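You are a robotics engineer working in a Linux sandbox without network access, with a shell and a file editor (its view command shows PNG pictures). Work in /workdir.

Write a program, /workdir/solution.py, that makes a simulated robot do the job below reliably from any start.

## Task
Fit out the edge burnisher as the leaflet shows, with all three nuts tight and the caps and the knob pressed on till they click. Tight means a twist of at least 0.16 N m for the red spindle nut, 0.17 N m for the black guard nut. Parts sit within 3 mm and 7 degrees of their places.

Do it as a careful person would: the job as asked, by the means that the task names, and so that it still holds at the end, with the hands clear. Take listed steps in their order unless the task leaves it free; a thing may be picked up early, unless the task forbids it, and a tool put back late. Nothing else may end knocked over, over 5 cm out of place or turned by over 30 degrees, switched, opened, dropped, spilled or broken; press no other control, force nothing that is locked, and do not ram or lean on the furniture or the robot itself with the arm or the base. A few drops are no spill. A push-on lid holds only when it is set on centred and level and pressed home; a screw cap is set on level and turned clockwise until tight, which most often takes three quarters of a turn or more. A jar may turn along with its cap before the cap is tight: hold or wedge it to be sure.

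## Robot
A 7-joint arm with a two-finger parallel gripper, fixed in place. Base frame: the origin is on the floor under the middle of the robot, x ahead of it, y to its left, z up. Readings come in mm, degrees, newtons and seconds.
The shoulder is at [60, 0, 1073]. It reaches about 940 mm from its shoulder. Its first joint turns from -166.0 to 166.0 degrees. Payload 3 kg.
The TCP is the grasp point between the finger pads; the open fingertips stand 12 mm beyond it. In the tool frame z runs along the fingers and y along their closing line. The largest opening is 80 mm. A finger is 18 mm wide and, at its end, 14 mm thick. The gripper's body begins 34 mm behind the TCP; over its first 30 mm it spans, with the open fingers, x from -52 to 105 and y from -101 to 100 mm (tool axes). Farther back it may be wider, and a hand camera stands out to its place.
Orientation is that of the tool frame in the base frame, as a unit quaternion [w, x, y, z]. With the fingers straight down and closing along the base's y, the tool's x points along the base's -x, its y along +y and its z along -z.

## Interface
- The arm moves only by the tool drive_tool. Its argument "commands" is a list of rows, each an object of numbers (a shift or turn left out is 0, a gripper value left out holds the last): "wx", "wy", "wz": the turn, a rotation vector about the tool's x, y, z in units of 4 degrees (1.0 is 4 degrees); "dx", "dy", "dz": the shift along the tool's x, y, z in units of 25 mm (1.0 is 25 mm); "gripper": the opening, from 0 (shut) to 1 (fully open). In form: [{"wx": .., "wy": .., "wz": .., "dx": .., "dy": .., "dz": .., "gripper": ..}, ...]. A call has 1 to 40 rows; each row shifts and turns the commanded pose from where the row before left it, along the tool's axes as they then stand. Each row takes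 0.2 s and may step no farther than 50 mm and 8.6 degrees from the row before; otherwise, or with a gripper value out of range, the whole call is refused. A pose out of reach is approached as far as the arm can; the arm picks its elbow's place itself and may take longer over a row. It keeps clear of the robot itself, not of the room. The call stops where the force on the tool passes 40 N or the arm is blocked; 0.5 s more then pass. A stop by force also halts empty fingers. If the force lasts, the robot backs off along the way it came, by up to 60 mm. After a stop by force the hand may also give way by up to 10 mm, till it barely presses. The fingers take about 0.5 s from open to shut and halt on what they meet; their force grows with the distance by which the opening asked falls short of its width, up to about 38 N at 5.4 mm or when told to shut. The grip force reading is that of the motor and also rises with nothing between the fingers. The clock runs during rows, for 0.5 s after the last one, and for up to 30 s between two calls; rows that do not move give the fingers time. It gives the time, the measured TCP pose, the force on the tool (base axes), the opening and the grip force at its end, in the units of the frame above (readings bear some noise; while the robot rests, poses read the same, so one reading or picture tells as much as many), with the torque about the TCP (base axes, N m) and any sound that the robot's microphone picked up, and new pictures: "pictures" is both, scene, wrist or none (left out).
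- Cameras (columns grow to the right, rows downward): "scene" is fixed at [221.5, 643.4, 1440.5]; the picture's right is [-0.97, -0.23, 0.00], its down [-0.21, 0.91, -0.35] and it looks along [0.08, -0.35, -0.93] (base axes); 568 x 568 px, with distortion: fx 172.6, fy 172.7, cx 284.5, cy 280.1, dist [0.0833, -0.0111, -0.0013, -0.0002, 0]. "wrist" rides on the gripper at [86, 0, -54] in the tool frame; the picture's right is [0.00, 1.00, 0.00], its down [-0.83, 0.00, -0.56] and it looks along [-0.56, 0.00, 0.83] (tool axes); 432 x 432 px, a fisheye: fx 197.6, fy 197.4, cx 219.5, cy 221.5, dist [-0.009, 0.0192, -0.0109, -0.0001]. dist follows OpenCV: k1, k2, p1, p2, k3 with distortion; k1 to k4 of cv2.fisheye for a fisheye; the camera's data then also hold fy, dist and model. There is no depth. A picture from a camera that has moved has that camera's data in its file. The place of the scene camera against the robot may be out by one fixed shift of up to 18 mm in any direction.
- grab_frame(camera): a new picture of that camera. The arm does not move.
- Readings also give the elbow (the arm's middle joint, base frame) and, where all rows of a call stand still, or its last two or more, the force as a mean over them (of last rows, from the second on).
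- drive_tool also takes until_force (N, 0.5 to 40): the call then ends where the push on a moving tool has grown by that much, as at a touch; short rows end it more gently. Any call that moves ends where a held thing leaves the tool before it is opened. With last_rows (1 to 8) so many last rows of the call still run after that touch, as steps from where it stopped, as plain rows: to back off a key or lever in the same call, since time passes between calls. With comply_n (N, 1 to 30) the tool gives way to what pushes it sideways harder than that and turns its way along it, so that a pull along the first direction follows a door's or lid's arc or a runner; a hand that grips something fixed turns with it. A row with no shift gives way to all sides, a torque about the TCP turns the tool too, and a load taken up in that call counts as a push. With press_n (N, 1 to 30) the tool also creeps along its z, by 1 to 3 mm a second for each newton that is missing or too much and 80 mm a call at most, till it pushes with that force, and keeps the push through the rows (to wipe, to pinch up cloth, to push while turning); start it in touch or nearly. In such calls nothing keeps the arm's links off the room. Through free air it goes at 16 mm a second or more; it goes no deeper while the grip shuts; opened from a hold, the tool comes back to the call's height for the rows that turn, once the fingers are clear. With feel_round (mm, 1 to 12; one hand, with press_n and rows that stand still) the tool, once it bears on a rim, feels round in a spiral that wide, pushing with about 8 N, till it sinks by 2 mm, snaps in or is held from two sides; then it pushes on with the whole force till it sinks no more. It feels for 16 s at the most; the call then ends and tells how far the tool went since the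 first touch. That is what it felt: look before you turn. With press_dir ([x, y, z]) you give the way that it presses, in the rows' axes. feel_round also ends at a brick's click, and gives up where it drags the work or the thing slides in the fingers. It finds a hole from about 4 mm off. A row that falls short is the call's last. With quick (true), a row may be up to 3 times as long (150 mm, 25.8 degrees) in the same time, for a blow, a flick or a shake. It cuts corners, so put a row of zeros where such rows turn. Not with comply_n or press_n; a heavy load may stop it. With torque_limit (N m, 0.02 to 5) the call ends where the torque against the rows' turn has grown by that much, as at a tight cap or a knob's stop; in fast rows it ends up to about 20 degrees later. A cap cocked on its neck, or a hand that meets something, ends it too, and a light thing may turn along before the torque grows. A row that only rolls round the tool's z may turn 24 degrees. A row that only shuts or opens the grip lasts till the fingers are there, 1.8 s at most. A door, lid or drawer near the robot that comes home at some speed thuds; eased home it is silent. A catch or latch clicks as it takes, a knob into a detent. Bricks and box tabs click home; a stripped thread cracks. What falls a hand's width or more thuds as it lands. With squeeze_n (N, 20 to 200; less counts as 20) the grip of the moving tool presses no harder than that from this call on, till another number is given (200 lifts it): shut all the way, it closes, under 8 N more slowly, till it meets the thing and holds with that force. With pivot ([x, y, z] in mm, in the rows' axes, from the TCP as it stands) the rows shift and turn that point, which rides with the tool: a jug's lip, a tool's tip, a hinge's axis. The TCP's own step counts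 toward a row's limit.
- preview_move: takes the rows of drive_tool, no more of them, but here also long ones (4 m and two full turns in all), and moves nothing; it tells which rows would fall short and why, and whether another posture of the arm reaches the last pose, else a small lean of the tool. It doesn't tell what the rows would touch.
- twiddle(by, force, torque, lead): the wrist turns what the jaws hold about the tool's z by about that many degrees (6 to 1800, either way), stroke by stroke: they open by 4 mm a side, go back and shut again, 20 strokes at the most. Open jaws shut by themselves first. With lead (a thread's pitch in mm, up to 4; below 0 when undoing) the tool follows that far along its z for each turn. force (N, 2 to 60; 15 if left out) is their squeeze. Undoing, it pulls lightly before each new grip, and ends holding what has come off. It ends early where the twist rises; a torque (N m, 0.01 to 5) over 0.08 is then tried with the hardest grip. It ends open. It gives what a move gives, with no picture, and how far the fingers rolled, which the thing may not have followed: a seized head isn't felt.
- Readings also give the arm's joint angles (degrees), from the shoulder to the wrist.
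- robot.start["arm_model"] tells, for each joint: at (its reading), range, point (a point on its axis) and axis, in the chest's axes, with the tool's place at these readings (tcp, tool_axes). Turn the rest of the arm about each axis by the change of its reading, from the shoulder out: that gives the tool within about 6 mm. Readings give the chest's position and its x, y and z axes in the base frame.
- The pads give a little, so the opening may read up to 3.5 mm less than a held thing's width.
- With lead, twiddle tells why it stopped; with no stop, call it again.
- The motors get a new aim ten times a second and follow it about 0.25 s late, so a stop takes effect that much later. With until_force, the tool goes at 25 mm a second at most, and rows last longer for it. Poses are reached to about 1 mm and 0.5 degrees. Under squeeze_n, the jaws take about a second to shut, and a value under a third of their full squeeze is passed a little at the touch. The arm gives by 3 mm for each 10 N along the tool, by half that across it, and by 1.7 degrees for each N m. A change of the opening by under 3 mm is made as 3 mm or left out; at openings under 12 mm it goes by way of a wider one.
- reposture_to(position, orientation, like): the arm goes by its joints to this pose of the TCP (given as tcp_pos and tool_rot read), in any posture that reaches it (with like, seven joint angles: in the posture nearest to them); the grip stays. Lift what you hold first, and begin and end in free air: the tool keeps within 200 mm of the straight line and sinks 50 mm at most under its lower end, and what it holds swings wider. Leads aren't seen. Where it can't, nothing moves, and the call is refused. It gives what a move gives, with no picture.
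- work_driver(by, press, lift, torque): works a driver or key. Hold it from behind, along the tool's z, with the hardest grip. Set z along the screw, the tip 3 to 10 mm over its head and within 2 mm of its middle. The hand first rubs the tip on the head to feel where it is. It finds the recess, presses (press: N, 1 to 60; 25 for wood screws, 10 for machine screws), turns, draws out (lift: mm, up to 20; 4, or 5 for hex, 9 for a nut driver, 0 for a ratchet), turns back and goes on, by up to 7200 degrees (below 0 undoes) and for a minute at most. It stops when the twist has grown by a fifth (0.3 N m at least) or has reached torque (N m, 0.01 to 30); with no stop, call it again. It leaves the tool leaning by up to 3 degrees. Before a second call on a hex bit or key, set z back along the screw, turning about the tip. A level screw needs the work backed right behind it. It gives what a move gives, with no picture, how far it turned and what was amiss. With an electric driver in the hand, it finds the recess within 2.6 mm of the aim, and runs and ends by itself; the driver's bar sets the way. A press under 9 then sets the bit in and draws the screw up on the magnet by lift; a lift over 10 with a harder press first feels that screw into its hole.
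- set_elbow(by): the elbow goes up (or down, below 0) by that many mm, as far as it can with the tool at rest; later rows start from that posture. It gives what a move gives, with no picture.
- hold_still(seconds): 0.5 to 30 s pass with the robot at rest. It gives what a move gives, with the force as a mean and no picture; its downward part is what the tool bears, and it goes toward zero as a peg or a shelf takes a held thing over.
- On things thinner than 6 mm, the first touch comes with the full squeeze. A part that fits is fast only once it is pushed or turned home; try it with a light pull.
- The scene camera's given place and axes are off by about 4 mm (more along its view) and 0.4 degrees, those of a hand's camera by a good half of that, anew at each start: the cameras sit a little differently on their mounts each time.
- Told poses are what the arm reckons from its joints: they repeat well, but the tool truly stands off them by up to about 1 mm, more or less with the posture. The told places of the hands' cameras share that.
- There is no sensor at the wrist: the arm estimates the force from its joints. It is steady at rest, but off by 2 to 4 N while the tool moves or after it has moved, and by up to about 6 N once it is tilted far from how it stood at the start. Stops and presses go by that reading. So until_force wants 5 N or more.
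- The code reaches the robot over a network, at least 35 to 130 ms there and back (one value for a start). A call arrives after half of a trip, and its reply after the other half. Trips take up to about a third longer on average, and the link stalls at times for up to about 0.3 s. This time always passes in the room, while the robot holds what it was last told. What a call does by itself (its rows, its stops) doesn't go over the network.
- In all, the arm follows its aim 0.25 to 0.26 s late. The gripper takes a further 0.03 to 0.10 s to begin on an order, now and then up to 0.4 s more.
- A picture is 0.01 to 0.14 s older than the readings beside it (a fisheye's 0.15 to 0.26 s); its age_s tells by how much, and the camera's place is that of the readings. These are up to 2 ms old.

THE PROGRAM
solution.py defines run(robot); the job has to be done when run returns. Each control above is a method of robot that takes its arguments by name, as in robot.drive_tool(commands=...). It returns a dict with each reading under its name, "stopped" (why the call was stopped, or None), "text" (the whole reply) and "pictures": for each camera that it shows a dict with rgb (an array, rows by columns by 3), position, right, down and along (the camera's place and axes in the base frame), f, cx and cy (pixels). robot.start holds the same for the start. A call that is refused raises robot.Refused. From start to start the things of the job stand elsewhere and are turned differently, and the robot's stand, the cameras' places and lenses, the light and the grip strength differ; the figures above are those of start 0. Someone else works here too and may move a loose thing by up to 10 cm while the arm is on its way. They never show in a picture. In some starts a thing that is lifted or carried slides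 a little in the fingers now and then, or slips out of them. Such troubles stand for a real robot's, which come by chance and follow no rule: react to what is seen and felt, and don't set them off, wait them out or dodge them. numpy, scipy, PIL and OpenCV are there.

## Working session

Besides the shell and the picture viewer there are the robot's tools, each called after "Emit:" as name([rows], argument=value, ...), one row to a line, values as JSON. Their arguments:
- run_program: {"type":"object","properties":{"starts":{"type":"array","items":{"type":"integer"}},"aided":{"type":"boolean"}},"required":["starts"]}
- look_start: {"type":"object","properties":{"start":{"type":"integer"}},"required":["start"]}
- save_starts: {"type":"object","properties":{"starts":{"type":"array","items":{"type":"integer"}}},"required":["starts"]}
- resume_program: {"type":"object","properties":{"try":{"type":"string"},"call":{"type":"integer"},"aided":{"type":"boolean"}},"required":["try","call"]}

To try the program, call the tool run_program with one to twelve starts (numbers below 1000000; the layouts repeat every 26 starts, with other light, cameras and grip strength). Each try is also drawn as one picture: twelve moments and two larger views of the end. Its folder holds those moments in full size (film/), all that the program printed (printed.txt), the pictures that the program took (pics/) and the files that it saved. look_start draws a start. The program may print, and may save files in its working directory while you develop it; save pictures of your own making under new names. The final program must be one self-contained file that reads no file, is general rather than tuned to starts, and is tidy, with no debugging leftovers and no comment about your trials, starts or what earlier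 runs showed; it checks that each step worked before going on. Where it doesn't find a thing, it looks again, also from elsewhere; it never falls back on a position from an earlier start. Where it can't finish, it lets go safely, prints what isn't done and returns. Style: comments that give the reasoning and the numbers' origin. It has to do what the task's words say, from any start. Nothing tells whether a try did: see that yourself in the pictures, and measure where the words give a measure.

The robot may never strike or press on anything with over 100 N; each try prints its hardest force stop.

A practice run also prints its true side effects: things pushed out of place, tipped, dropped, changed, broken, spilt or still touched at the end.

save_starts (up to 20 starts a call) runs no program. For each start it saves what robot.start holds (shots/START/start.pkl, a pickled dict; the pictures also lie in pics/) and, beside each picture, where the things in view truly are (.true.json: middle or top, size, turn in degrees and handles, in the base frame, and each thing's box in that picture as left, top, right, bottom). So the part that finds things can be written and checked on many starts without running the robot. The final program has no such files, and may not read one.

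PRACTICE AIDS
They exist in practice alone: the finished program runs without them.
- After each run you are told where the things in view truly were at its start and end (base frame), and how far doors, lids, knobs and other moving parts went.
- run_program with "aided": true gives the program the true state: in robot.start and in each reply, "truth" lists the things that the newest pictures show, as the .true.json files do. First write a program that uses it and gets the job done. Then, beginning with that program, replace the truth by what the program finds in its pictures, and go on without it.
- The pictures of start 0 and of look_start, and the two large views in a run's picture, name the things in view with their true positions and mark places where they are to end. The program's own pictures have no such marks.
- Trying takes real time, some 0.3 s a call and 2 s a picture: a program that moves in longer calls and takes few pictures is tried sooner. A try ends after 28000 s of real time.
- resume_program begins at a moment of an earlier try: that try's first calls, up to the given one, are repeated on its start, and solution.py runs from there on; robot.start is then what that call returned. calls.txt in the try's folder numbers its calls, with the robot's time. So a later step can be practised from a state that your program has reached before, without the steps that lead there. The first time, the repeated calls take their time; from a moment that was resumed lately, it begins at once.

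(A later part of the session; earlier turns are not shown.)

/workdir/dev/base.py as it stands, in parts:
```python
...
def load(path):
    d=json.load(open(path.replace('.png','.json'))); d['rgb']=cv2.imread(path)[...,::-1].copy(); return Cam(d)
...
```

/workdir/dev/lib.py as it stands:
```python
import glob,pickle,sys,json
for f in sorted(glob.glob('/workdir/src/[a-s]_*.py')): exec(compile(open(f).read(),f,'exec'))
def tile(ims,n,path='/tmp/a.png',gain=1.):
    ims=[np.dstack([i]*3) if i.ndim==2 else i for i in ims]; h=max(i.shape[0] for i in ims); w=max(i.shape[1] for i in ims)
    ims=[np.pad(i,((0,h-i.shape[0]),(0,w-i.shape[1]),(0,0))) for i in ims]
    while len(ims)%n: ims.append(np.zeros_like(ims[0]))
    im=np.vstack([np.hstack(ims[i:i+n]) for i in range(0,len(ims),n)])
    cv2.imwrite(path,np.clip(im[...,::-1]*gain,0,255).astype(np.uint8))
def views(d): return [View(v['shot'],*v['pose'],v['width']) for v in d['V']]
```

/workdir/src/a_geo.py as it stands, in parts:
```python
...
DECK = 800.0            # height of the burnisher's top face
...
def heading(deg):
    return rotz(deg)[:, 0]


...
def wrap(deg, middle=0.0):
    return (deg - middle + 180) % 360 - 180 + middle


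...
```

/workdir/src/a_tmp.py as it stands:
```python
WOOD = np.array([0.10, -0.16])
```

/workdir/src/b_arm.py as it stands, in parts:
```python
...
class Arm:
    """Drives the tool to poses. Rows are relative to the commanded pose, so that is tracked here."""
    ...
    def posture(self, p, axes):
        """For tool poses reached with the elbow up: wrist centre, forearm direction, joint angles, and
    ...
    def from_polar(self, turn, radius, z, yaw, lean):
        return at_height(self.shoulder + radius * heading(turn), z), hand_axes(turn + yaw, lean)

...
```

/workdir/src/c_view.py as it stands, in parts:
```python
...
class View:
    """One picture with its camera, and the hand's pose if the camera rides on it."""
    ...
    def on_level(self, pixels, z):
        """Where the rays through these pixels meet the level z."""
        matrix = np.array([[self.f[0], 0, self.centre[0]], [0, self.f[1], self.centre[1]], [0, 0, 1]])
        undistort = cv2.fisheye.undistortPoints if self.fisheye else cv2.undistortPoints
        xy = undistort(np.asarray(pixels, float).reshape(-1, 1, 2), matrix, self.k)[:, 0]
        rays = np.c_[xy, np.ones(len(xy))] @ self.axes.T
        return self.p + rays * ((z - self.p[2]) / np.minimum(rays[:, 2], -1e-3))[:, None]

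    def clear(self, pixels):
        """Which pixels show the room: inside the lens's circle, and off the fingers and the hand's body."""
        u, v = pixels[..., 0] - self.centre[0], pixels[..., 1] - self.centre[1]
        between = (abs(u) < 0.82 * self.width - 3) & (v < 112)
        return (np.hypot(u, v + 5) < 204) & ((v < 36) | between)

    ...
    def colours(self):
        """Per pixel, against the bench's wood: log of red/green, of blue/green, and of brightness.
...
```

View /workdir/start0/pics/000_scene.png

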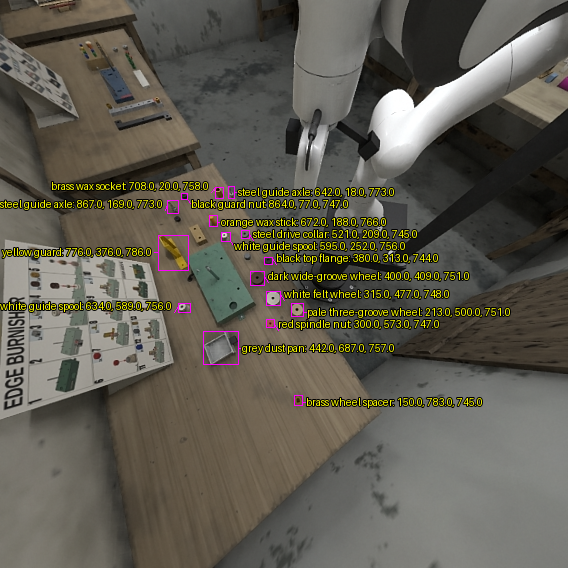

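```bash
cd /workdir; cat > /tmp/v.py <<'E'
import sys; sys.path.insert(0,'/workdir/dev')
from lib import *
d=pickle.load(open('runs/019_start0/survey.pkl','rb')); V=views(d)
tile([V[i].rgb for i in (0,2,6,10,11,12,13,14,15,16,17,18)],4)
print([ (t['name'],t['centre'],t.get('size')) for t in d['T']][:40])
E
python3 /tmp/v.py; cat dev/base.py | head -80; ls runs; cat shots/0/pics/000_scene.true.json | head -c 1500
```

```text
[('steel drive collar', [521.0, 209.0, 745.0], [36.0, 36.0, 10.0]), ('white felt wheel', [315.0, 477.0, 748.0], [56.0, 56.0, 16.0]), ('brass wheel spacer', [150.0, 783.0, 745.0], [24.0, 23.0, 10.0]), ('dark wide-groove wheel', [400.0, 409.0, 751.0], [54.0, 54.0, 22.0]), ('pale three-groove wheel', [213.0, 500.0, 751.0], [46.0, 46.0, 22.0]), ('black top flange', [380.0, 313.0, 744.0], [32.0, 32.0, 9.0]), ('grey dust pan', [442.0, 687.0, 757.0], [80.0, 103.0, 34.0]), ('yellow guard', [776.0, 376.0, 786.0], [170.0, 30.0, 92.0]), ('steel guide axle', [867.0, 169.0, 773.0], [18.0, 18.0, 67.0]), ('white guide spool', [634.0, 589.0, 756.0], [26.0, 25.0, 32.0]), ('steel guide axle', [642.0, 18.0, 773.0], [18.0, 18.0, 67.0]), ('white guide spool', [595.0, 252.0, 756.0], [26.0, 25.0, 32.0]), ('brass wax socket', [708.0, 20.0, 758.0], [28.0, 28.0, 36.0]), ('orange wax stick', [672.0, 188.0, 766.0], [21.0, 21.0, 52.0]), ('red spindle nut', [300.0, 573.0, 747.0], [30.0, 30.0, 15.0]), ('blue axle cap', [410.0, 276.0, 746.0], [16.0, 16.0, 13.0]), ('black guard nut', [864.0, 77.0, 747.0], [25.0, 25.0, 15.0])]
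import math, json, pickle
import numpy as np, cv2
from scipy.spatial.transform import Rotation as Rot

class Cam:
    def __init__(s, d):
        s.rgb = d.get('rgb'); s.p = np.array(d['position'], float)
        R = np.array([d['right'], d['down'], d['along']], float).T
        u,_,vt = np.linalg.svd(R); s.R = u@vt
        s.f=d['f']; s.fy=d.get('fy',s.f); s.cx=d['cx']; s.cy=d['cy']
        s.k=np.array(d.get('dist',[0]*5),float); s.fish = d.get('model')=='fisheye'
    def project(s, P):
        q=(np.asarray(P,float)-s.p)@s.R
        x,y,z=q[...,0],q[...,1],q[...,2]; k=s.k
        if s.fish:
            r=np.hypot(x,y)+1e-9; t=np.arctan2(r,z); t2=t*t
            d=t*(1+t2*(k[0]+t2*(k[1]+t2*(k[2]+t2*k[3]))))/r
            u,v=x*d,y*d
        else:
            z=np.maximum(z,1e-6); x=x/z;y=y/z; r2=x*x+y*y; g=1+r2*(k[0]+r2*(k[1]+r2*k[4]))
            u=x*g+2*k[2]*x*y+k[3]*(r2+2*x*x); v=y*g+k[2]*(r2+2*y*y)+2*k[3]*x*y
        return np.stack([s.f*u+s.cx,s.fy*v+s.cy],-1)
    def ray(s, uv):
        uv=np.asarray(uv,float); u=(uv[...,0]-s.cx)/s.f; v=(uv[...,1]-s.cy)/s.fy; k=s.k
        if s.fish:
            d=np.hypot(u,v)+1e-9; t=d.copy()
            for _ in range(8):
                t2=t*t; t=d/(1+t2*(k[0]+t2*(k[1]+t2*(k[2]+t2*k[3]))))
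            q=np.stack([u/d*np.sin(t),v/d*np.sin(t),np.cos(t)],-1)
        else:
            x,y=u.copy(),v.copy()
            for _ in range(20):
                r2=x*x+y*y; g=1+r2*(k[0]+r2*(k[1]+r2*k[4]))
                x,y=(u-2*k[2]*x*y-k[3]*(r2+2*x*x))/g,(v-k[2]*(r2+2*y*y)-2*k[3]*x*y)/g
            q=np.stack([x,y,np.ones_like(x)],-1); q/=np.linalg.norm(q,axis=-1,keepdims=True)
        return q@s.R.T
    def on_plane(s,uv,z):
        r=s.ray(uv); return s.p+r*((z-s.p[2])/r[...,2])[...,None]
def load(path):
    d=json.load(open(path.replace('.png','.json'))); d['rgb']=cv2.imread(path)[...,::-1].copy(); return Cam(d)
def pose(r):
    w,x,y,z=r['tool_rot']; return np.array(r['tcp_pos'],float), Rot.from_quat([x,y,z,w]).as_matrix()
def rows(p0,R0,p1,R1,step=45,turn=8):
    rv=Rot.from_matrix(R0.T@R1).as_rotvec()
    n=max(1,math.ceil(np.linalg.norm(p1-p0)/step),math.ceil(math.degrees(np.linalg.norm(rv))/turn))
    out=[];R=R0
    for i in range(n):
        d=R.T@(p1-p0)/n/25; w=np.degrees(rv)/n/4
        out.append(dict(dx=d[0],dy=d[1],dz=d[2],wx=w[0],wy=w[1],wz=w[2]))
        R=R@Rot.from_rotvec(rv/n).as_matrix()
    return [{k:float(v) for k,v in o.items()} for o in out]
def down(yaw):
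    return Rot.from_euler('z',yaw,degrees=True).as_matrix()@np.diag([-1.,1,-1])
Z=np.array([0,0,1.])
def roty(a): return Rot.from_euler('y',a,degrees=True).as_matrix()
def dirv(a): return np.array([math.cos(math.radians(a)),math.sin(math.radians(a)),0])
class Arm:
    def __init__(s,robot):
        s.robot=robot; s.r=robot.start; s.p,s.R=pose(s.r); s.T={}; s.n=0
    def sync(s): s.p,s.R=pose(s.r)
    def say(s,tag=''):
        r=s.r; print(tag,r['time'],r['tcp_pos'],'F',r['contact_force'],'M',r['wrist_torque'],'w',r['gripper_width'],r['grasp_force'],(r['stopped'] or '')[:60],
          {k:v for k,v in r.items() if not k.startswith('stopped in') and k not in ('stopped','text','time','tcp_pos','tool_rot','contact_force','wrist_torque','gripper_width','grasp_force','joint angles','elbow','chest position','chest axes','truth','arm_model','pictures','mean force',"joints allow a turn about the tool's z of")})
    def go(s,p,R=None,step=45,grip=None,**k):
        p=np.array(p,float); R=s.R if R is None else R
        rr=rows(s.p,s.R,p,R,step=step)
        if grip is not None: rr[0]['gripper']=grip/80
        while rr:
            s.r=s.robot.drive_tool(commands=rr[:40],**k); rr=rr[40:]
            if s.r['stopped'] or 'out of reach' in s.r['text']: s.sync(); s.say('STOP'); return s.r
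        s.p,s.R=p,R
        return s.r
    def grip(s,w,**k):
        s.r=s.robot.drive_tool(commands=[{'gripper':w/80},{},{}],**k); return s.r
    def pic(s,tag,cam='wrist'):
        r=s.robot.grab_frame(camera=cam); d=r['pictures'][cam]
        for t in r.get('truth',[]): s.T[(t['name'],tuple(t['centre']))]=t
        d=dict(d); d['tcp']=s.r['tcp_pos']; d['rot']=s.r['tool_rot']; d['width']=s.r['gripper_width']
        pickle.dump(d,open(f'v{s.n:03d}_{tag}.pkl','wb')); s.n+=1
        return Cam(d)
002_start0
003_start0
004_start0
005_start0
006_start0
007_start0
008_start0
009_start0
010_start0
011_start0
012_start0
013_start0
014_start0
015_start0
016_start0
017_start0
018_start0
019_start0
019_start1
019_start2
019_start3
019_start4
019_start5
019_start6
019_start7
019_start8
019_start9
{"time_s": 0.0, "things": [{"name": "steel drive collar", "centre": [521.0, 209.0, 745.0], "size": [36.0, 36.0, 10.0], "yaw": -31.0, "tilt": 0, "foot_top_z": [740.0, 750.0], "box": [241, 230, 249, 238]}, {"name": "white felt wheel", "centre": [315.0, 477.0, 748.0], "size": [56.0, 56.0, 16.0], "yaw": 31.0, "tilt": 0, "foot_top_z": [740.0, 756.0], "box": [266, 291, 280, 305]}, {"name": "brass wheel spacer", "centre": [150.0, 783.0, 745.0], "size": [24.0, 23.0, 10.0], "yaw": -28.0, "tilt": 0, "foot_top_z": [740.0, 750.0], "box": [294, 395, 302, 405]}, {"name": "dark wide-groove wheel", "centre": [400.0, 409.0, 751.0], "size": [54.0, 54.0, 22.0], "yaw": 95.0, "tilt": 0, "foot_top_z": [740.0, 762.0], "box": [250, 271, 264, 285]}, {"name": "pale three-groove wheel", "centre": [213.0, 500.0, 751.0], "size": [46.0, 46.0, 22.0], "yaw": -117.0, "tilt": 0, "foot_top_z": [740.0, 762.0], "box": [291, 303, 303, 316]}, {"name": "black top flange", "centre": [380.0, 313.0, 744.0], "size": [32.0, 32.0,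 9.0], "yaw": 64.0, "tilt": 0, "foot_top_z": [740.0, 749.0], "box": [264, 257, 272, 264]}, {"name": "grey dust pan", "centre": [442.0, 687.0, 757.0], "size": [80.0, 103.0, 34.0], "yaw": -47.0, "tilt": 0, "foot_top_z": [740.0, 774.0], "box": [203, 331, 238, 364]}, {"name": "yellow guard", "centre": [776.0, 376.0, 786.0], "size": [170.0, 30.0, 92.0], "yaw": -41.0, "tilt": 0, "foot_top_z": [740.0, 832.0], "box": [158, 235, 188, 270]}, {"name": "steel guide axle", "centre": [867.0, 169.0, 773.0], "s
```

View /tmp/a.png

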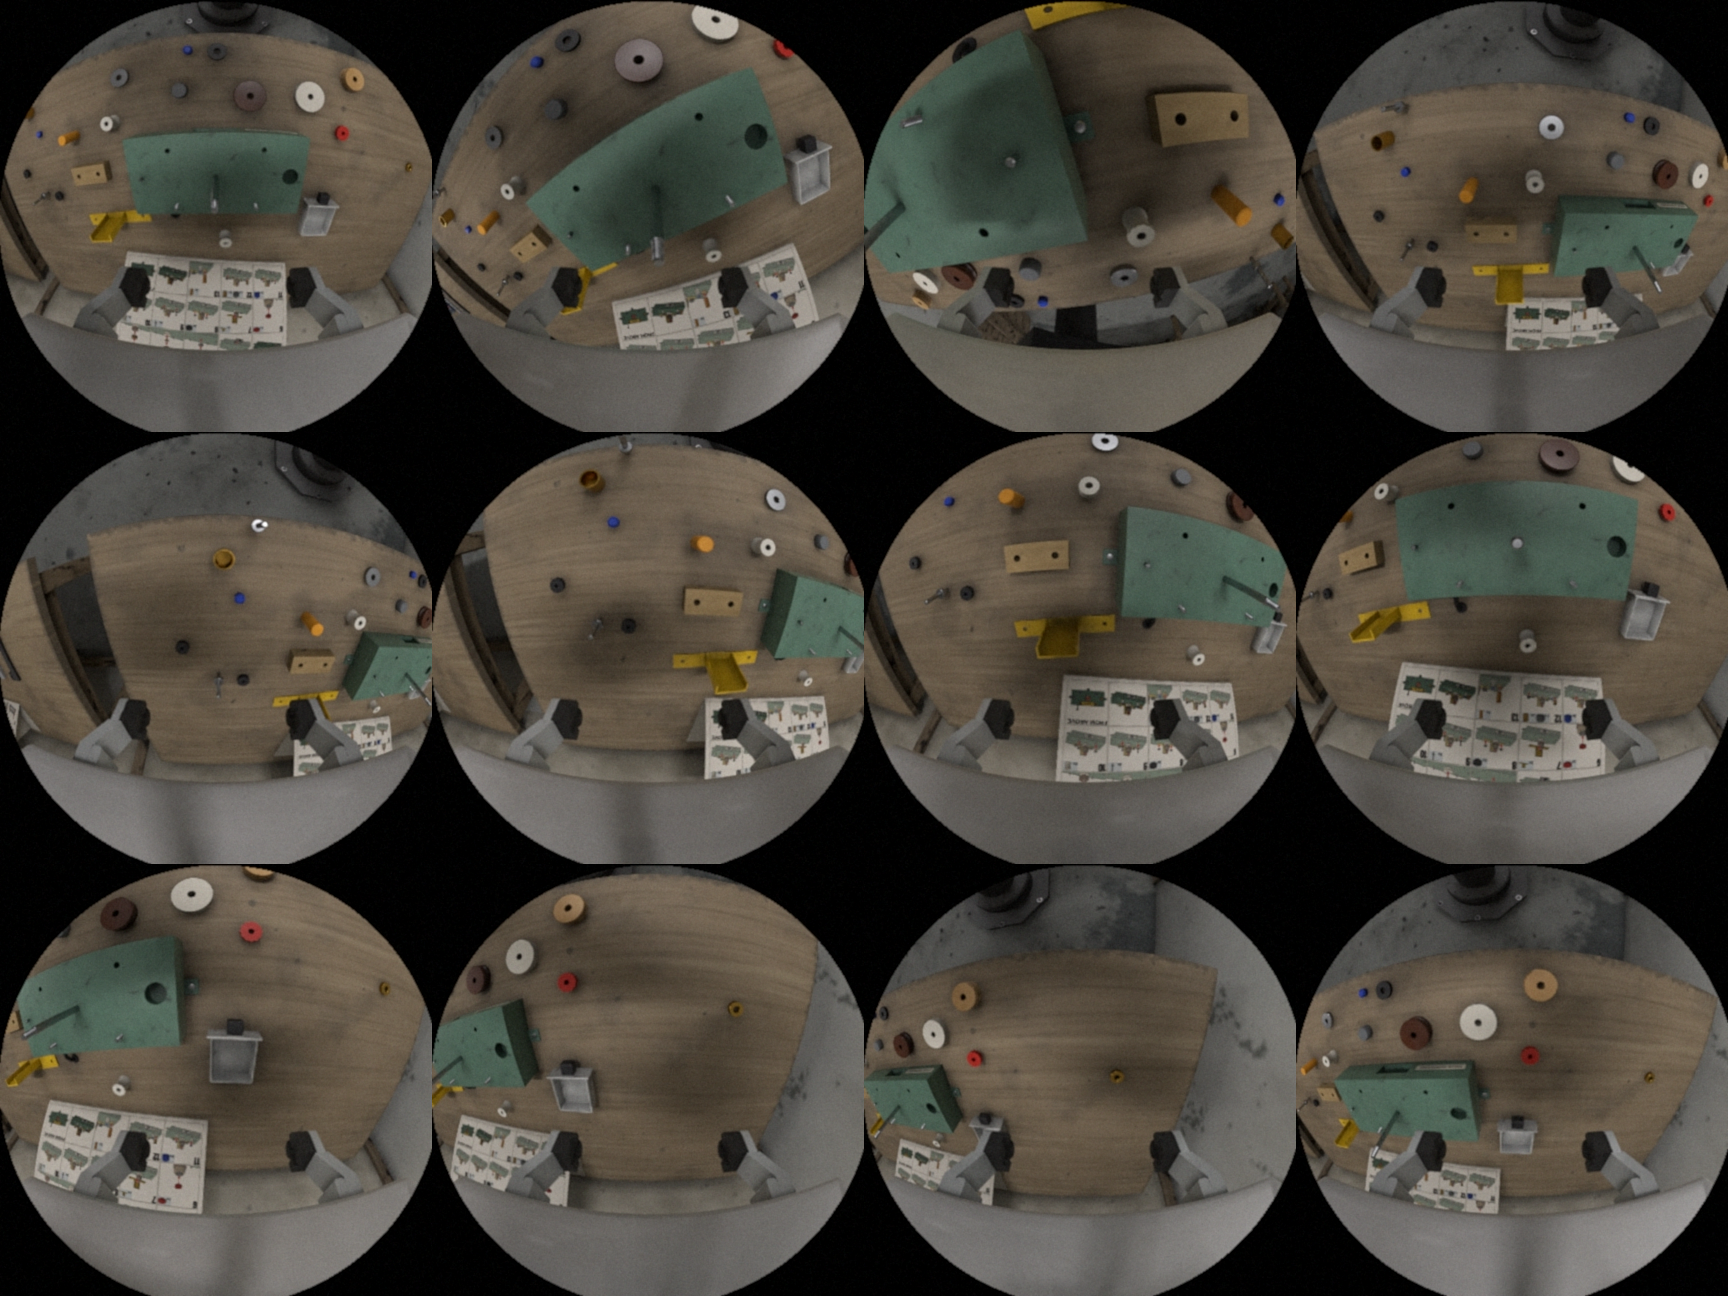

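```bash
cd /workdir; for r in 006 009 013 016 018; do echo $r; ls runs/${r}_start0/*.pkl | xargs -n1 basename | tr '\n' ' '; echo; done; sed -n 80,120p dev/base.py; cat dev/stroke.py
```

```text
006
v000_ring-90.pkl v001_ring-45.pkl v002_ring0.pkl v003_ring45.pkl v004_ring90.pkl v005_ring135.pkl v006_ring180.pkl v007_near.pkl v008_near.pkl v009_near.pkl v010_near.pkl v011_near.pkl v012_near.pkl v013_pan.pkl v014_pan.pkl v015_guard.pkl v016_axle.pkl v017_socket.pkl v018_spacer.pkl v019_pale.pkl v020_dark.pkl v021_red.pkl v022_spool.pkl v023_knob.pkl v024_cap.pkl v025_nut.pkl v026_hand.pkl v027_hand.pkl v028_hand.pkl v029_hand.pkl v030_hand.pkl 
009
v000_collar.pkl v001_collar_held.pkl v002_collar_over.pkl v003_collar_in.pkl v004_collar_done.pkl v005_felt.pkl v006_felt_held.pkl v007_felt_over.pkl v008_felt_in.pkl v009_felt_done.pkl v010_spacer.pkl v011_spacer_held.pkl v012_spacer_over.pkl v013_spacer_in.pkl v014_spacer_done.pkl v015_dark.pkl v016_dark_held.pkl v017_dark_over.pkl v018_dark_in.pkl v019_dark_done.pkl v020_pale.pkl v021_pale_held.pkl v022_pale_over.pkl v023_pale_in.pkl v024_pale_done.pkl v025_flange.pkl v026_flange_held.pkl v027_flange_over.pkl v028_flange_in.pkl v029_flange_done.pkl v030_red.pkl v031_red_held.pkl v032_red_over.pkl v033_red_in.pkl 
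013
v000_guard.pkl v001_held.pkl v002_over.pkl v003_in.pkl v004_done.pkl v005_nut.pkl v006_nut_held.pkl 
016
v000_axle.pkl v001_axle_held.pkl v002_axle_over.pkl v003_axle_in.pkl v004_spool.pkl v005_spool_held.pkl v006_spool_over.pkl v007_spool_in.pkl v008_cap.pkl v009_cap_held.pkl v010_cap_over.pkl v011_cap_in.pkl v012_cap_done.pkl v013_knob.pkl v014_knob_held.pkl v015_knob_over.pkl v016_knob_in.pkl v017_knob_done.pkl v018_socket.pkl v019_socket_held.pkl v020_socket_over.pkl v021_socket_in.pkl v022_wax.pkl v023_wax_held.pkl v024_wax_over.pkl v025_wax_in.pkl v026_done.pkl 
018
v000_pan.pkl v001_held.pkl v002_before.pkl v003_in1.pkl v004_in2.pkl v005_done.pkl 
        return Cam(d)
def loadv(f): 
    d=pickle.load(open(f,'rb')); c=Cam(d); c.d=d; return c
def tile(ims,n,path='/tmp/a.png',gain=1.):
    ims=list(ims); h=max(i.shape[0] for i in ims); w=max(i.shape[1] for i in ims)
    ims=[np.pad(i,((0,h-i.shape[0]),(0,w-i.shape[1]),(0,0))) for i in ims]
    while len(ims)%n: ims.append(np.zeros_like(ims[0]))
    im=np.vstack([np.hstack(ims[i:i+n]) for i in range(0,len(ims),n)])
    cv2.imwrite(path,np.clip(im[...,::-1]*gain,0,255).astype(np.uint8))
def quat(R):
    x,y,z,w=Rot.from_matrix(R).as_quat(); return [float(w),float(x),float(y),float(z)]
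def home(a,p,yaw):
    az=math.degrees(math.atan2(p[1],p[0]-60))
    a.r=a.robot.reposture_to(position=[float(v) for v in p],orientation=quat(down(yaw)),like=[az,20,0,100,0,60,az-yaw]); a.p=np.array(p,float); a.R=down(yaw)
def touch(a,p,f=5,**k):
    p0=a.p.copy(); p=np.array(p,float); a.r=a.robot.drive_tool(commands=rows(p0,a.R,p,a.R,step=k.pop('step',20)),until_force=f,**k)
    if a.r['stopped']:
        d=(p-p0)/np.linalg.norm(p-p0); a.p=p0+d*((np.array(a.r['tcp_pos'])-p0)@d); return True
    a.p=p; return False
from base import *
def boxes(w):
    h=w/2
    L=[(-20,20,-102,102,-100,-34),(-45,45,-102,102,-160,-75),(-53,-20,-17,17,-100,-45),(70,109,-14,14,-90,-49),(20,72,-10,10,-110,-69)]
    for s in (1,-1):
        for a,z0,z1 in ((14.5,-7,12),(26,-34,-7)): L.append((-9.5,9.5,*sorted((s*h,s*(h+a))),z0,z1))
    L=np.array(L,float); return L[:,0::2],L[:,1::2]
def clear(P,p,R,w):
    lo,hi=boxes(w); q=(P-p)@R; d=np.maximum(lo[:,None]-q,q-hi[:,None]); return (np.linalg.norm(np.maximum(d,0),axis=2)+np.minimum(d.max(2),0)).min()
def cyl(x,y,r,z0,z1):
    a=np.linspace(0,2*np.pi,40); return np.array([[x+r*math.cos(t),y+r*math.sin(t),z] for t in a for z in np.linspace(z0,z1,8)])
def box(x0,x1,y0,y1,z0,z1,s=3): return np.stack(np.meshgrid(*[np.linspace(a,b,int((b-a)/s)+2) for a,b in ((x0,x1),(y0,y1),(z0,z1))]),-1).reshape(-1,3)
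P=np.vstack([cyl(0,3,28,10,26),cyl(0,3,27,36,58),cyl(0,3,23,58,80),cyl(0,3,16,80,108),box(-27,27,50,54,0,92),box(24,27,38,54,0,92),box(-27,-24,38,54,0,92),cyl(124,0,3,0,11),box(-150,150,-71,71,0,0,8),cyl(-68,53,12.5,0,24)])
for lean in (0,10,15,20,25,30,40,-15,-20,-25,-30):
    ok=[y for y in range(-180,180,5) if clear(P,np.array([68,53,21.]),down(y)@roty(lean),34)>4]
    runs=[]; 
    for y in ok:
        if runs and y-runs[-1][1]==5: runs[-1][1]=y
        else: runs.append([y,y])
    print(lean,(down(0)@roty(lean))[:,2].round(2),runs)
```

```bash
cd /workdir; cat > /tmp/v.py <<'E'
import sys; sys.path.insert(0,'/workdir/dev')
from lib import *
def lv(f):
    d=pickle.load(open(f,'rb')); w,x,y,z=d['rot']; return View(d,np.array(d['tcp']),Rotation.from_quat([x,y,z,w]).as_matrix(),d['width'])
fs=sorted(glob.glob('runs/009_start0/*held.pkl')+glob.glob('runs/016_start0/*held.pkl'))+['runs/013_start0/v006_nut_held.pkl','runs/013_start0/v001_held.pkl','runs/018_start0/v001_held.pkl']
ims=[]
for f in fs:
    v=lv(f); ims.append(cv2.resize(v.rgb[210:350,150:290],None,fx=3,fy=3,interpolation=cv2.INTER_CUBIC))
tile(ims,4,gain=1.5)
print(fs)
E
python3 /tmp/v.py
```

```text
['runs/009_start0/v001_collar_held.pkl', 'runs/009_start0/v006_felt_held.pkl', 'runs/009_start0/v011_spacer_held.pkl', 'runs/009_start0/v016_dark_held.pkl', 'runs/009_start0/v021_pale_held.pkl', 'runs/009_start0/v026_flange_held.pkl', 'runs/009_start0/v031_red_held.pkl', 'runs/016_start0/v001_axle_held.pkl', 'runs/016_start0/v005_spool_held.pkl', 'runs/016_start0/v009_cap_held.pkl', 'runs/016_start0/v014_knob_held.pkl', 'runs/016_start0/v019_socket_held.pkl', 'runs/016_start0/v023_wax_held.pkl', 'runs/013_start0/v006_nut_held.pkl', 'runs/013_start0/v001_held.pkl', 'runs/018_start0/v001_held.pkl']
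```

View /tmp/a.png

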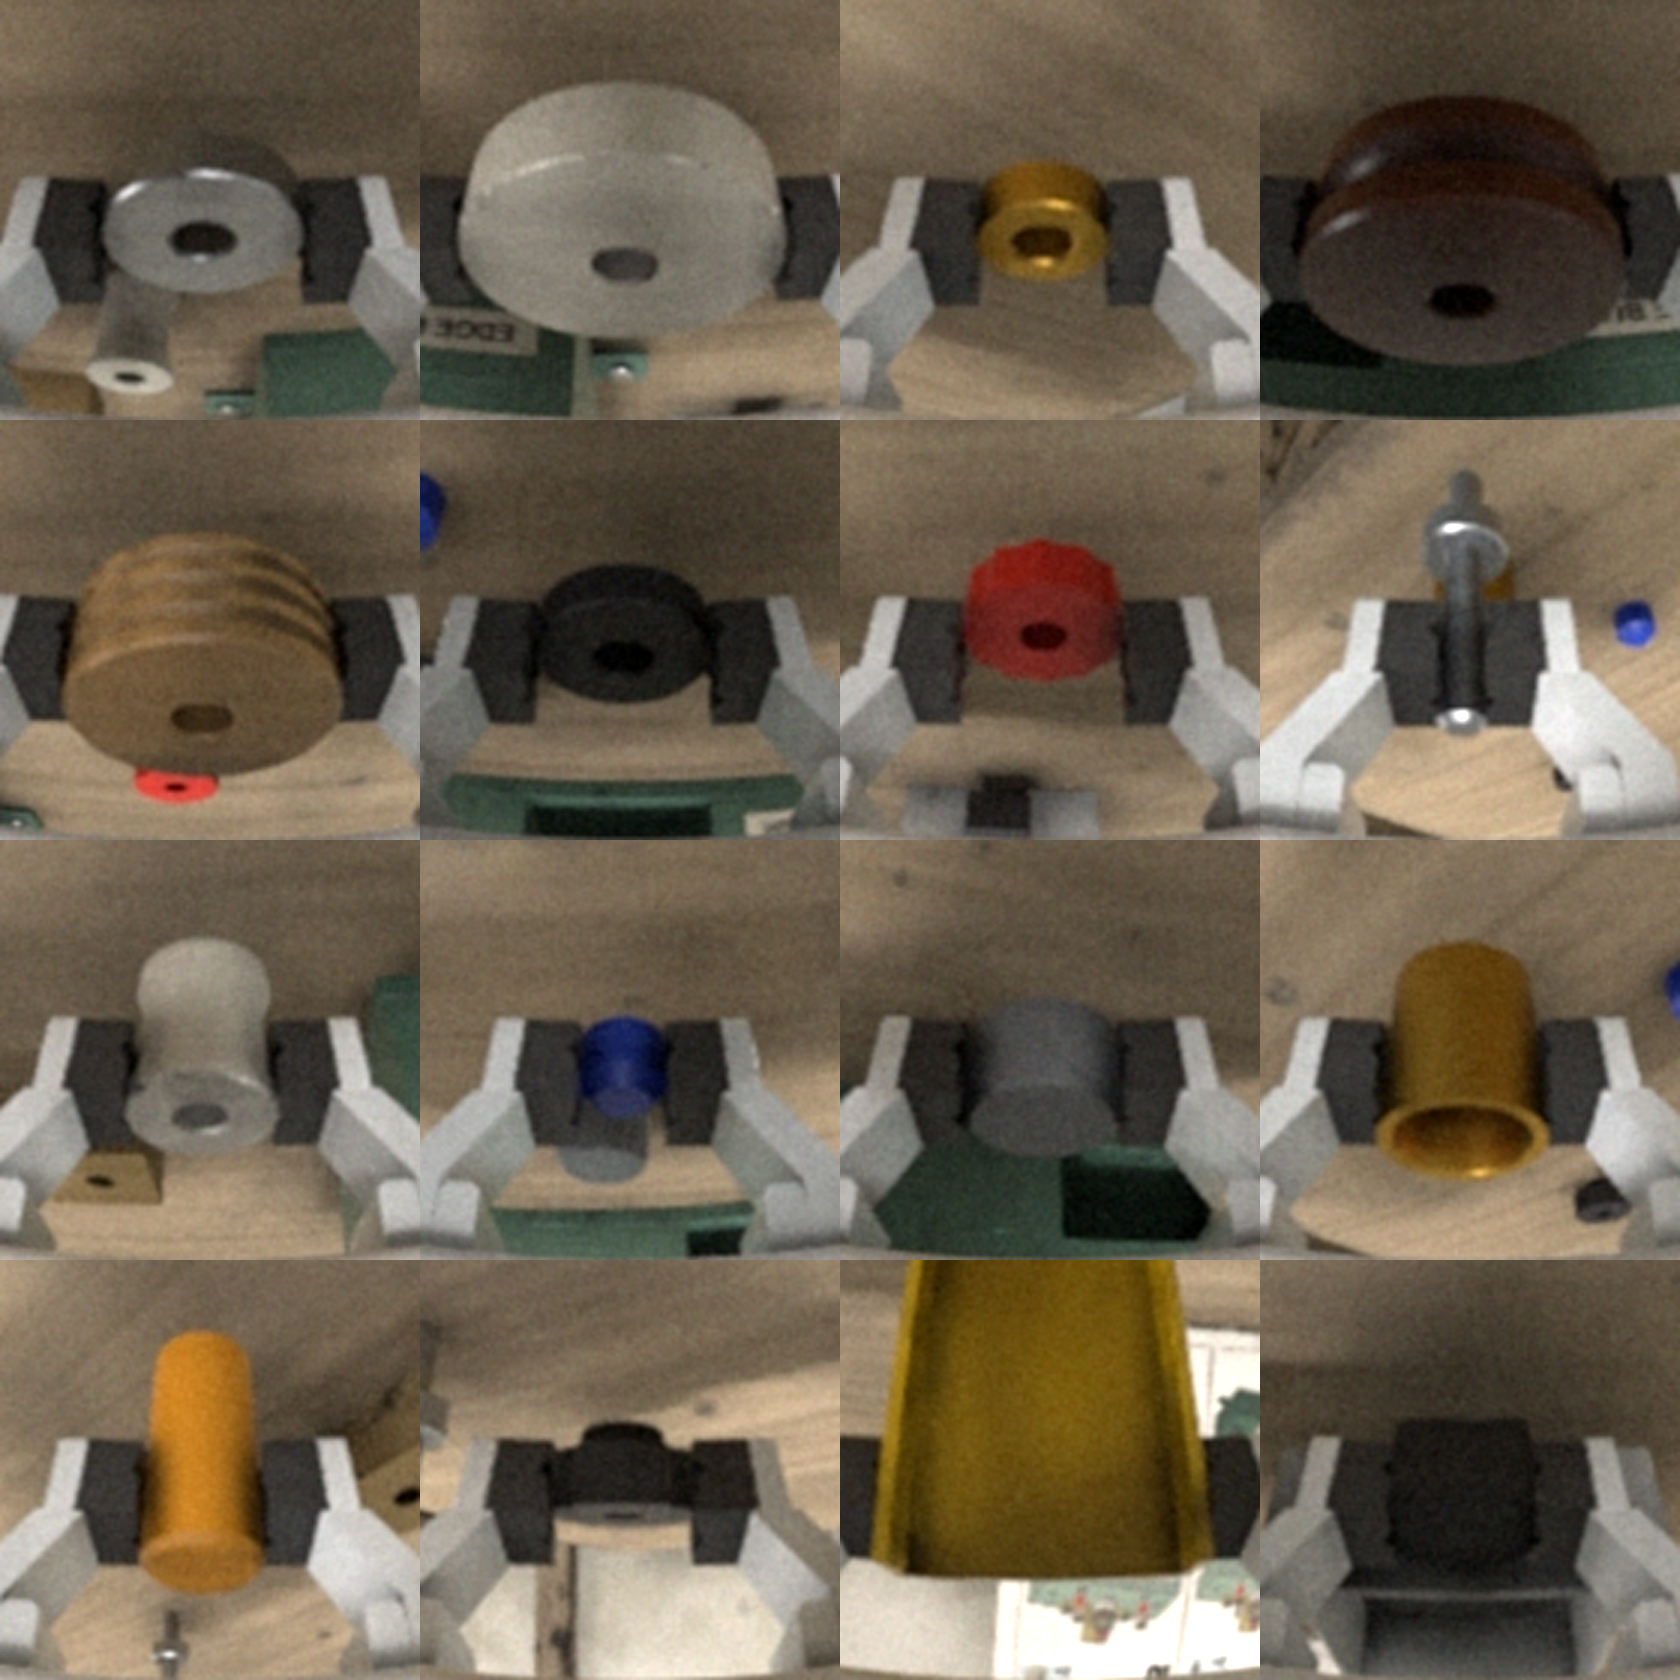

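```bash
cd /workdir; cat > dev/green.py <<'E'
from lib import *
def green_top(view):
    logs = np.log(cv2.GaussianBlur(view.rgb.astype(np.float32), (0, 0), 1) + 6)
    tint = logs[..., [0, 2]] - logs[..., [1]]
    tint -= np.median(tint[logs[..., 1] > 3.5], 0)
    green = (tint[..., 0] < -0.22) & (tint[..., 1] < 0.08) & (tint[...,1]>-0.4) & (logs[..., 1] > 3.3)
    labels, n = ndimage.label(ndimage.binary_opening(green, np.ones((5, 5))))
    out=[]
    for k in range(1,n+1):
        P = view.on_level(np.argwhere(labels == k)[:, ::-1], DECK-5)[:, :2]
        (x, y), (w, h), a = cv2.minAreaRect(P.astype(np.float32)); a = a if w > h else a - 90
        if heading(a + 90) @ [x - 60, y, 0] < 0: a += 180
        if max(w,h)>80: out.append(np.round([x,y,max(w,h),min(w,h),wrap(a)]).tolist())
    return out,green
ims=[]
for i in range(20):
    s=pickle.load(open(f'shots/{i}/start.pkl','rb')); v=View(s['pictures']['scene']); o,g=green_top(v)
    print(i,o, s['tcp_pos'], v.p.round())
    ims.append(cv2.resize(np.where(g[...,None],[0,255,0],v.rgb).astype(np.uint8),None,fx=.6,fy=.6))
tile(ims,5)
E
python3 dev/green.py; cat > dev/fk.py <<'E'
from lib import *
s=pickle.load(open('shots/0/start.pkl','rb')); M=s['arm_model']
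def fk(q):
    R=np.eye(3); t=np.zeros(3)
    for i in range(7):
        r=Rotation.from_rotvec(np.array(M['axis'][i])*(q[i]-M['at'][i]),degrees=True).as_matrix(); p=np.array(M['point'][i])
        t=t+R@(p-r@p); R=R@r
    return R@np.array(M['tcp'])+t+s['chest position'], R@np.array(M['tool_axes']).T
class Rb: start=s
arm=Arm(Rb)
if __name__=='__main__':
    print({k:np.round(v,1).tolist() for k,v in M.items()})
    rng=np.random.default_rng(0); E=[]
    for i in range(300):
        p,A=arm.from_polar(rng.uniform(0,110),rng.uniform(260,890),rng.uniform(750,1000),rng.uniform(-110,200),rng.choice([0,0,-25,20,45]))
        w,f,q,room=arm.posture(p,A)
        if room>0: p2,A2=fk(q); E.append([np.linalg.norm(p2-p),np.degrees(np.linalg.norm(Rotation.from_matrix(A.T@A2).as_rotvec())),*q])
    E=np.array(E); print(len(E),np.percentile(E[:,:2],[50,90,100],axis=0),E[:,2:].min(0).round(),E[:,2:].max(0).round())
E
python3 dev/fk.py
```

```text
0 [[534.0, 458.0, 298.0, 136.0, -45.0]] [255.5, 286.0, 1146.8] [ 222.  643. 1440.]
1 [[558.0, 237.0, 327.0, 143.0, -90.0]] [153.9, 487.8, 1132.0] [ 394.  644. 1441.]
2 [[501.0, 146.0, 257.0, 131.0, -91.0]] [423.4, 33.9, 1058.1] [ 405.  640. 1283.]
3 [[644.0, 94.0, 323.0, 141.0, -89.0]] [427.8, 305.0, 1134.5] [ 399. -487. 1445.]
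4 [[612.0, 92.0, 308.0, 149.0, -89.0]] [328.3, 276.8, 1139.2] [ 403.  489. 1283.]
5 [[500.0, 427.0, 292.0, 134.0, -45.0]] [412.8, 23.7, 1159.7] [ 226.  494. 1442.]
6 [[354.0, 488.0, 304.0, 146.0, -46.0]] [387.2, 390.6, 1055.6] [  57.  503. 1281.]
7 [[469.0, 473.0, 299.0, 137.0, -48.0]] [405.2, 104.6, 1082.3] [ 396.  494. 1441.]
8 [[463.0, 373.0, 336.0, 194.0, -45.0]] [208.3, 477.8, 1158.4] [ 403. -483. 1290.]
9 [[557.0, 349.0, 298.0, 181.0, -45.0]] [371.8, 311.5, 1057.4] [ 228. -634. 1452.]
10 [[477.0, 491.0, 282.0, 176.0, -41.0]] [302.8, 470.8, 1111.6] [ 223. -487. 1445.]
11 [[550.0, 382.0, 151.0, 130.0, -46.0]] [257.9, 411.4, 1158.9] [ 398.  642. 1441.]
12 [[711.0, -60.0, 311.0, 141.0, -91.0]] [322.0, -362.8, 1132.8] [ 402. -637. 1284.]
13 [[488.0, 489.0, 307.0, 176.0, -44.0]] [358.3, 121.5, 1114.9] [ 399. -487. 1444.]
14 [[553.0, 350.0, 305.0, 141.0, -89.0], [1143.0, 616.0, 89.0, 35.0, -106.0]] [297.5, 325.7, 1143.1] [ 402.  644. 1280.]
15 [[428.0, 412.0, 330.0, 171.0, -44.0]] [287.0, 456.7, 1064.2] [ 400. -484. 1448.]
16 [] [299.5, 472.6, 1090.4] [ 398.  645. 1440.]
17 [[496.0, 420.0, 290.0, 129.0, -45.0]] [374.1, 31.8, 1142.3] [ 228.  643. 1442.]
18 [[525.0, 339.0, 136.0, 121.0, -45.0]] [183.0, 439.7, 1115.6] [ 397.  497. 1440.]
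19 [[355.0, 487.0, 344.0, 172.0, -47.0]] [-102.2, 447.7, 1090.7] [ 398. -483. 1450.]Traceback (most recent call last):
  File "/workdir/dev/fk.py", line 12, in <module>
    print({k:np.round(v,1).tolist() for k,v in M.items()})
             ~~~~~~~~^^^^^
    return _wrapfunc(a, 'round', decimals=decimals, out=out)
    return _wrapit(obj, method, *args, **kwds)
    result = getattr(arr, method)(*args, **kwds)
numpy._core._exceptions._UFuncOutputCastingError: Cannot cast ufunc 'multiply' output from dtype('float64') to dtype('bool') with casting rule 'same_kind'
```

View /tmp/a.png

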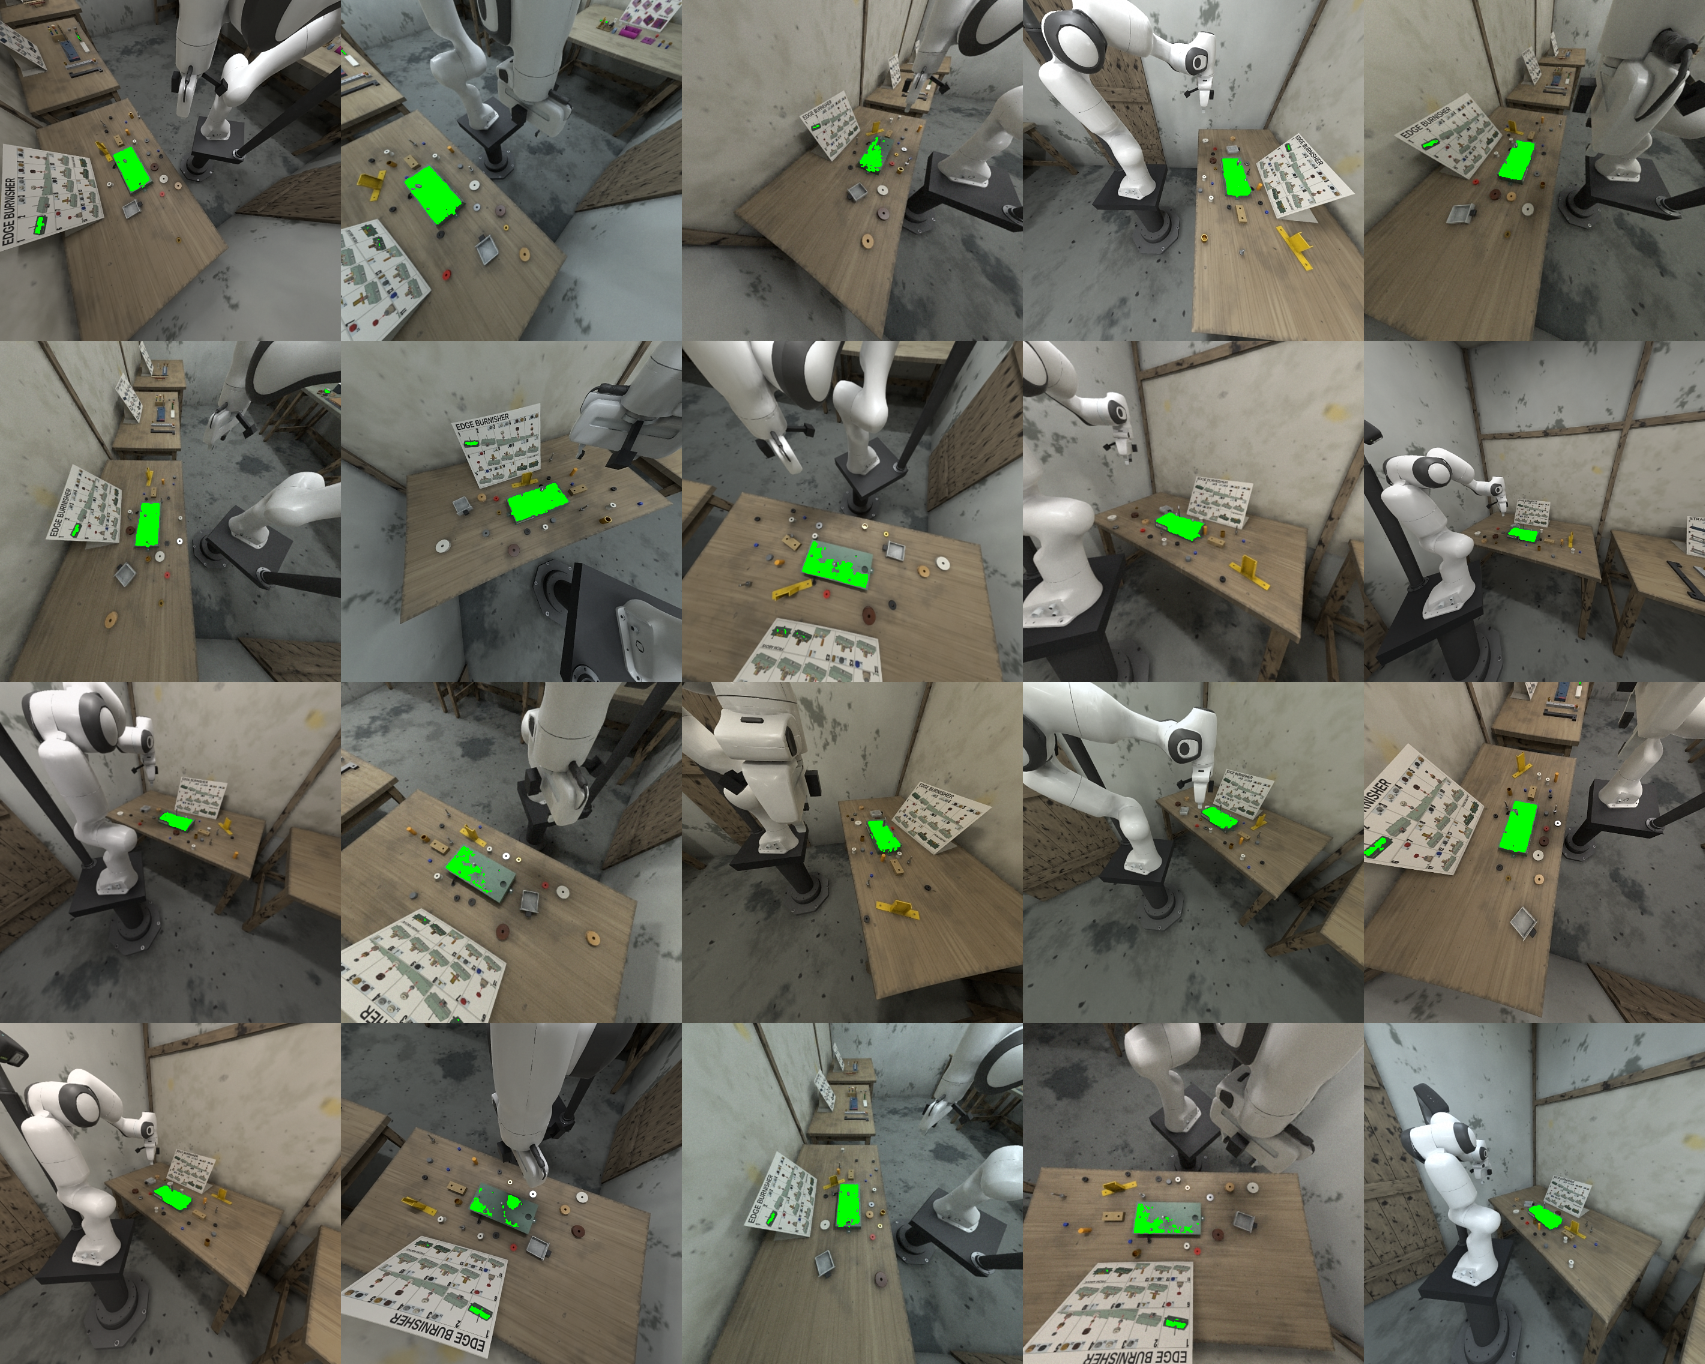

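```bash
cd /workdir; sed -i 's/np.array(\[0.10,-0.16\])/np.array([0.095,-0.14])/; s/np.array(\[0.10, -0.16\])/np.array([0.095, -0.14])/' src/a_tmp.py; sed -i '/print({k:np.round/d' dev/fk.py; python3 dev/fk.py; cat > dev/green.py <<'E'
from lib import *
def green_top(view):
    red, blue = view.colours[..., 0], view.colours[..., 1]
    green = (red < -0.2) & (red + 0.8 * blue < -0.12) & view.clear(np.dstack(np.indices(red.shape)[::-1]))
    labels, n = ndimage.label(ndimage.binary_opening(green, np.ones((5, 5))))
    out=[]
    for k in range(1,n+1):
        P = view.on_level(np.argwhere(labels == k)[:, ::-1], DECK-5)[:, :2]
        (x, y), (w, h), a = cv2.minAreaRect(P.astype(np.float32)); a = a if w > h else a - 90
        if heading(a + 90) @ [x - 60, y, 0] < 0: a += 180
        if max(w,h)>80: out.append(np.round([x,y,max(w,h),min(w,h),wrap(a)]).tolist())
    return out,green
ims=[]
for i in range(20):
    s=pickle.load(open(f'shots/{i}/start.pkl','rb')); v=View(s['pictures']['wrist']); o,g=green_top(v)
    print(i,o, s['tool_rot'])
    ims.append(cv2.resize(np.where(g[...,None],[0,255,0],v.rgb).astype(np.uint8),None,fx=.6,fy=.6))
for f in sorted(glob.glob('runs/019_start*/survey.pkl')):
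    d=pickle.load(open(f,'rb')); v=views(d)[0]; o,g=green_top(v); print(o); ims.append(cv2.resize(np.where(g[...,None],[0,255,0],v.rgb).astype(np.uint8),None,fx=.6,fy=.6))
tile(ims,6)
E
python3 dev/green.py
```

```text
220 [[ 2.11656063  0.62709603]
 [ 4.71570414  1.40930615]
 [11.63306822  3.59638502]] [  -5.  -24.    0.   37.  -95.  -18. -196.] [113.  77.   0. 169.  82. 110. 112.]
0 [[510.0, 447.0, 306.0, 176.0, -45.0]] [0.0, 0.0, 1.0, 0.0]
1 [[526.0, 264.0, 283.0, 192.0, -90.0]] [0.0, 0.0, 1.0, -0.001]
2 [[495.0, 97.0, 309.0, 158.0, -91.0]] [0.0, 0.0, 1.0, 0.0]
3 [[633.0, 104.0, 317.0, 169.0, -89.0]] [-0.001, -0.002, 1.0, -0.001]
4 [[584.0, 100.0, 310.0, 176.0, -91.0]] [0.001, 0.0, 1.0, 0.001]
5 [[489.0, 406.0, 320.0, 184.0, -46.0]] [0.0, 0.0, 1.0, 0.0]
6 [[351.0, 494.0, 303.0, 151.0, -44.0]] [-0.001, 0.001, 1.0, 0.001]
7 [[448.0, 450.0, 315.0, 184.0, -45.0]] [0.0, 0.0, 1.0, 0.0]
8 [[443.0, 395.0, 327.0, 156.0, -43.0]] [0.0, -0.001, 1.0, 0.0]
9 [[557.0, 355.0, 315.0, 170.0, -44.0]] [0.0, -0.001, 1.0, -0.001]
10 [[484.0, 495.0, 317.0, 162.0, -45.0]] [0.0, 0.0, 1.0, 0.0]
11 [[484.0, 426.0, 316.0, 165.0, -45.0]] [0.001, 0.0, 1.0, 0.001]
12 [[657.0, -62.0, 319.0, 194.0, -81.0]] [0.0, 0.001, 1.0, 0.001]
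13 [[483.0, 475.0, 314.0, 189.0, -45.0]] [-0.001, 0.0, 1.0, -0.001]
14 [[543.0, 349.0, 307.0, 179.0, -90.0]] [0.004, -0.003, 1.0, -0.002]
15 [[413.0, 425.0, 313.0, 152.0, -44.0]] [-0.001, 0.003, 1.0, 0.0]
16 [[379.0, 527.0, 310.0, 156.0, -44.0]] [-0.001, -0.001, 1.0, -0.001]
17 [[491.0, 411.0, 313.0, 195.0, -45.0]] [-0.001, 0.003, 1.0, 0.003]
18 [[441.0, 395.0, 340.0, 162.0, -45.0]] [0.0, -0.001, 1.0, -0.001]
19 [[321.0, 487.0, 336.0, 190.0, -47.0]] [0.0, 0.0, 1.0, 0.0]
[[528.0, 454.0, 299.0, 148.0, -45.0]]
[[550.0, 250.0, 307.0, 150.0, -90.0]]
[[501.0, 99.0, 303.0, 153.0, -90.0]]
[[645.0, 100.0, 301.0, 150.0, -89.0]]
[[600.0, 98.0, 302.0, 151.0, -90.0]]
[[495.0, 421.0, 307.0, 151.0, -44.0]]
[[353.0, 493.0, 303.0, 151.0, -45.0]]
[[452.0, 387.0, 304.0, 151.0, -45.0]]
[[564.0, 353.0, 307.0, 150.0, -45.0]]
```

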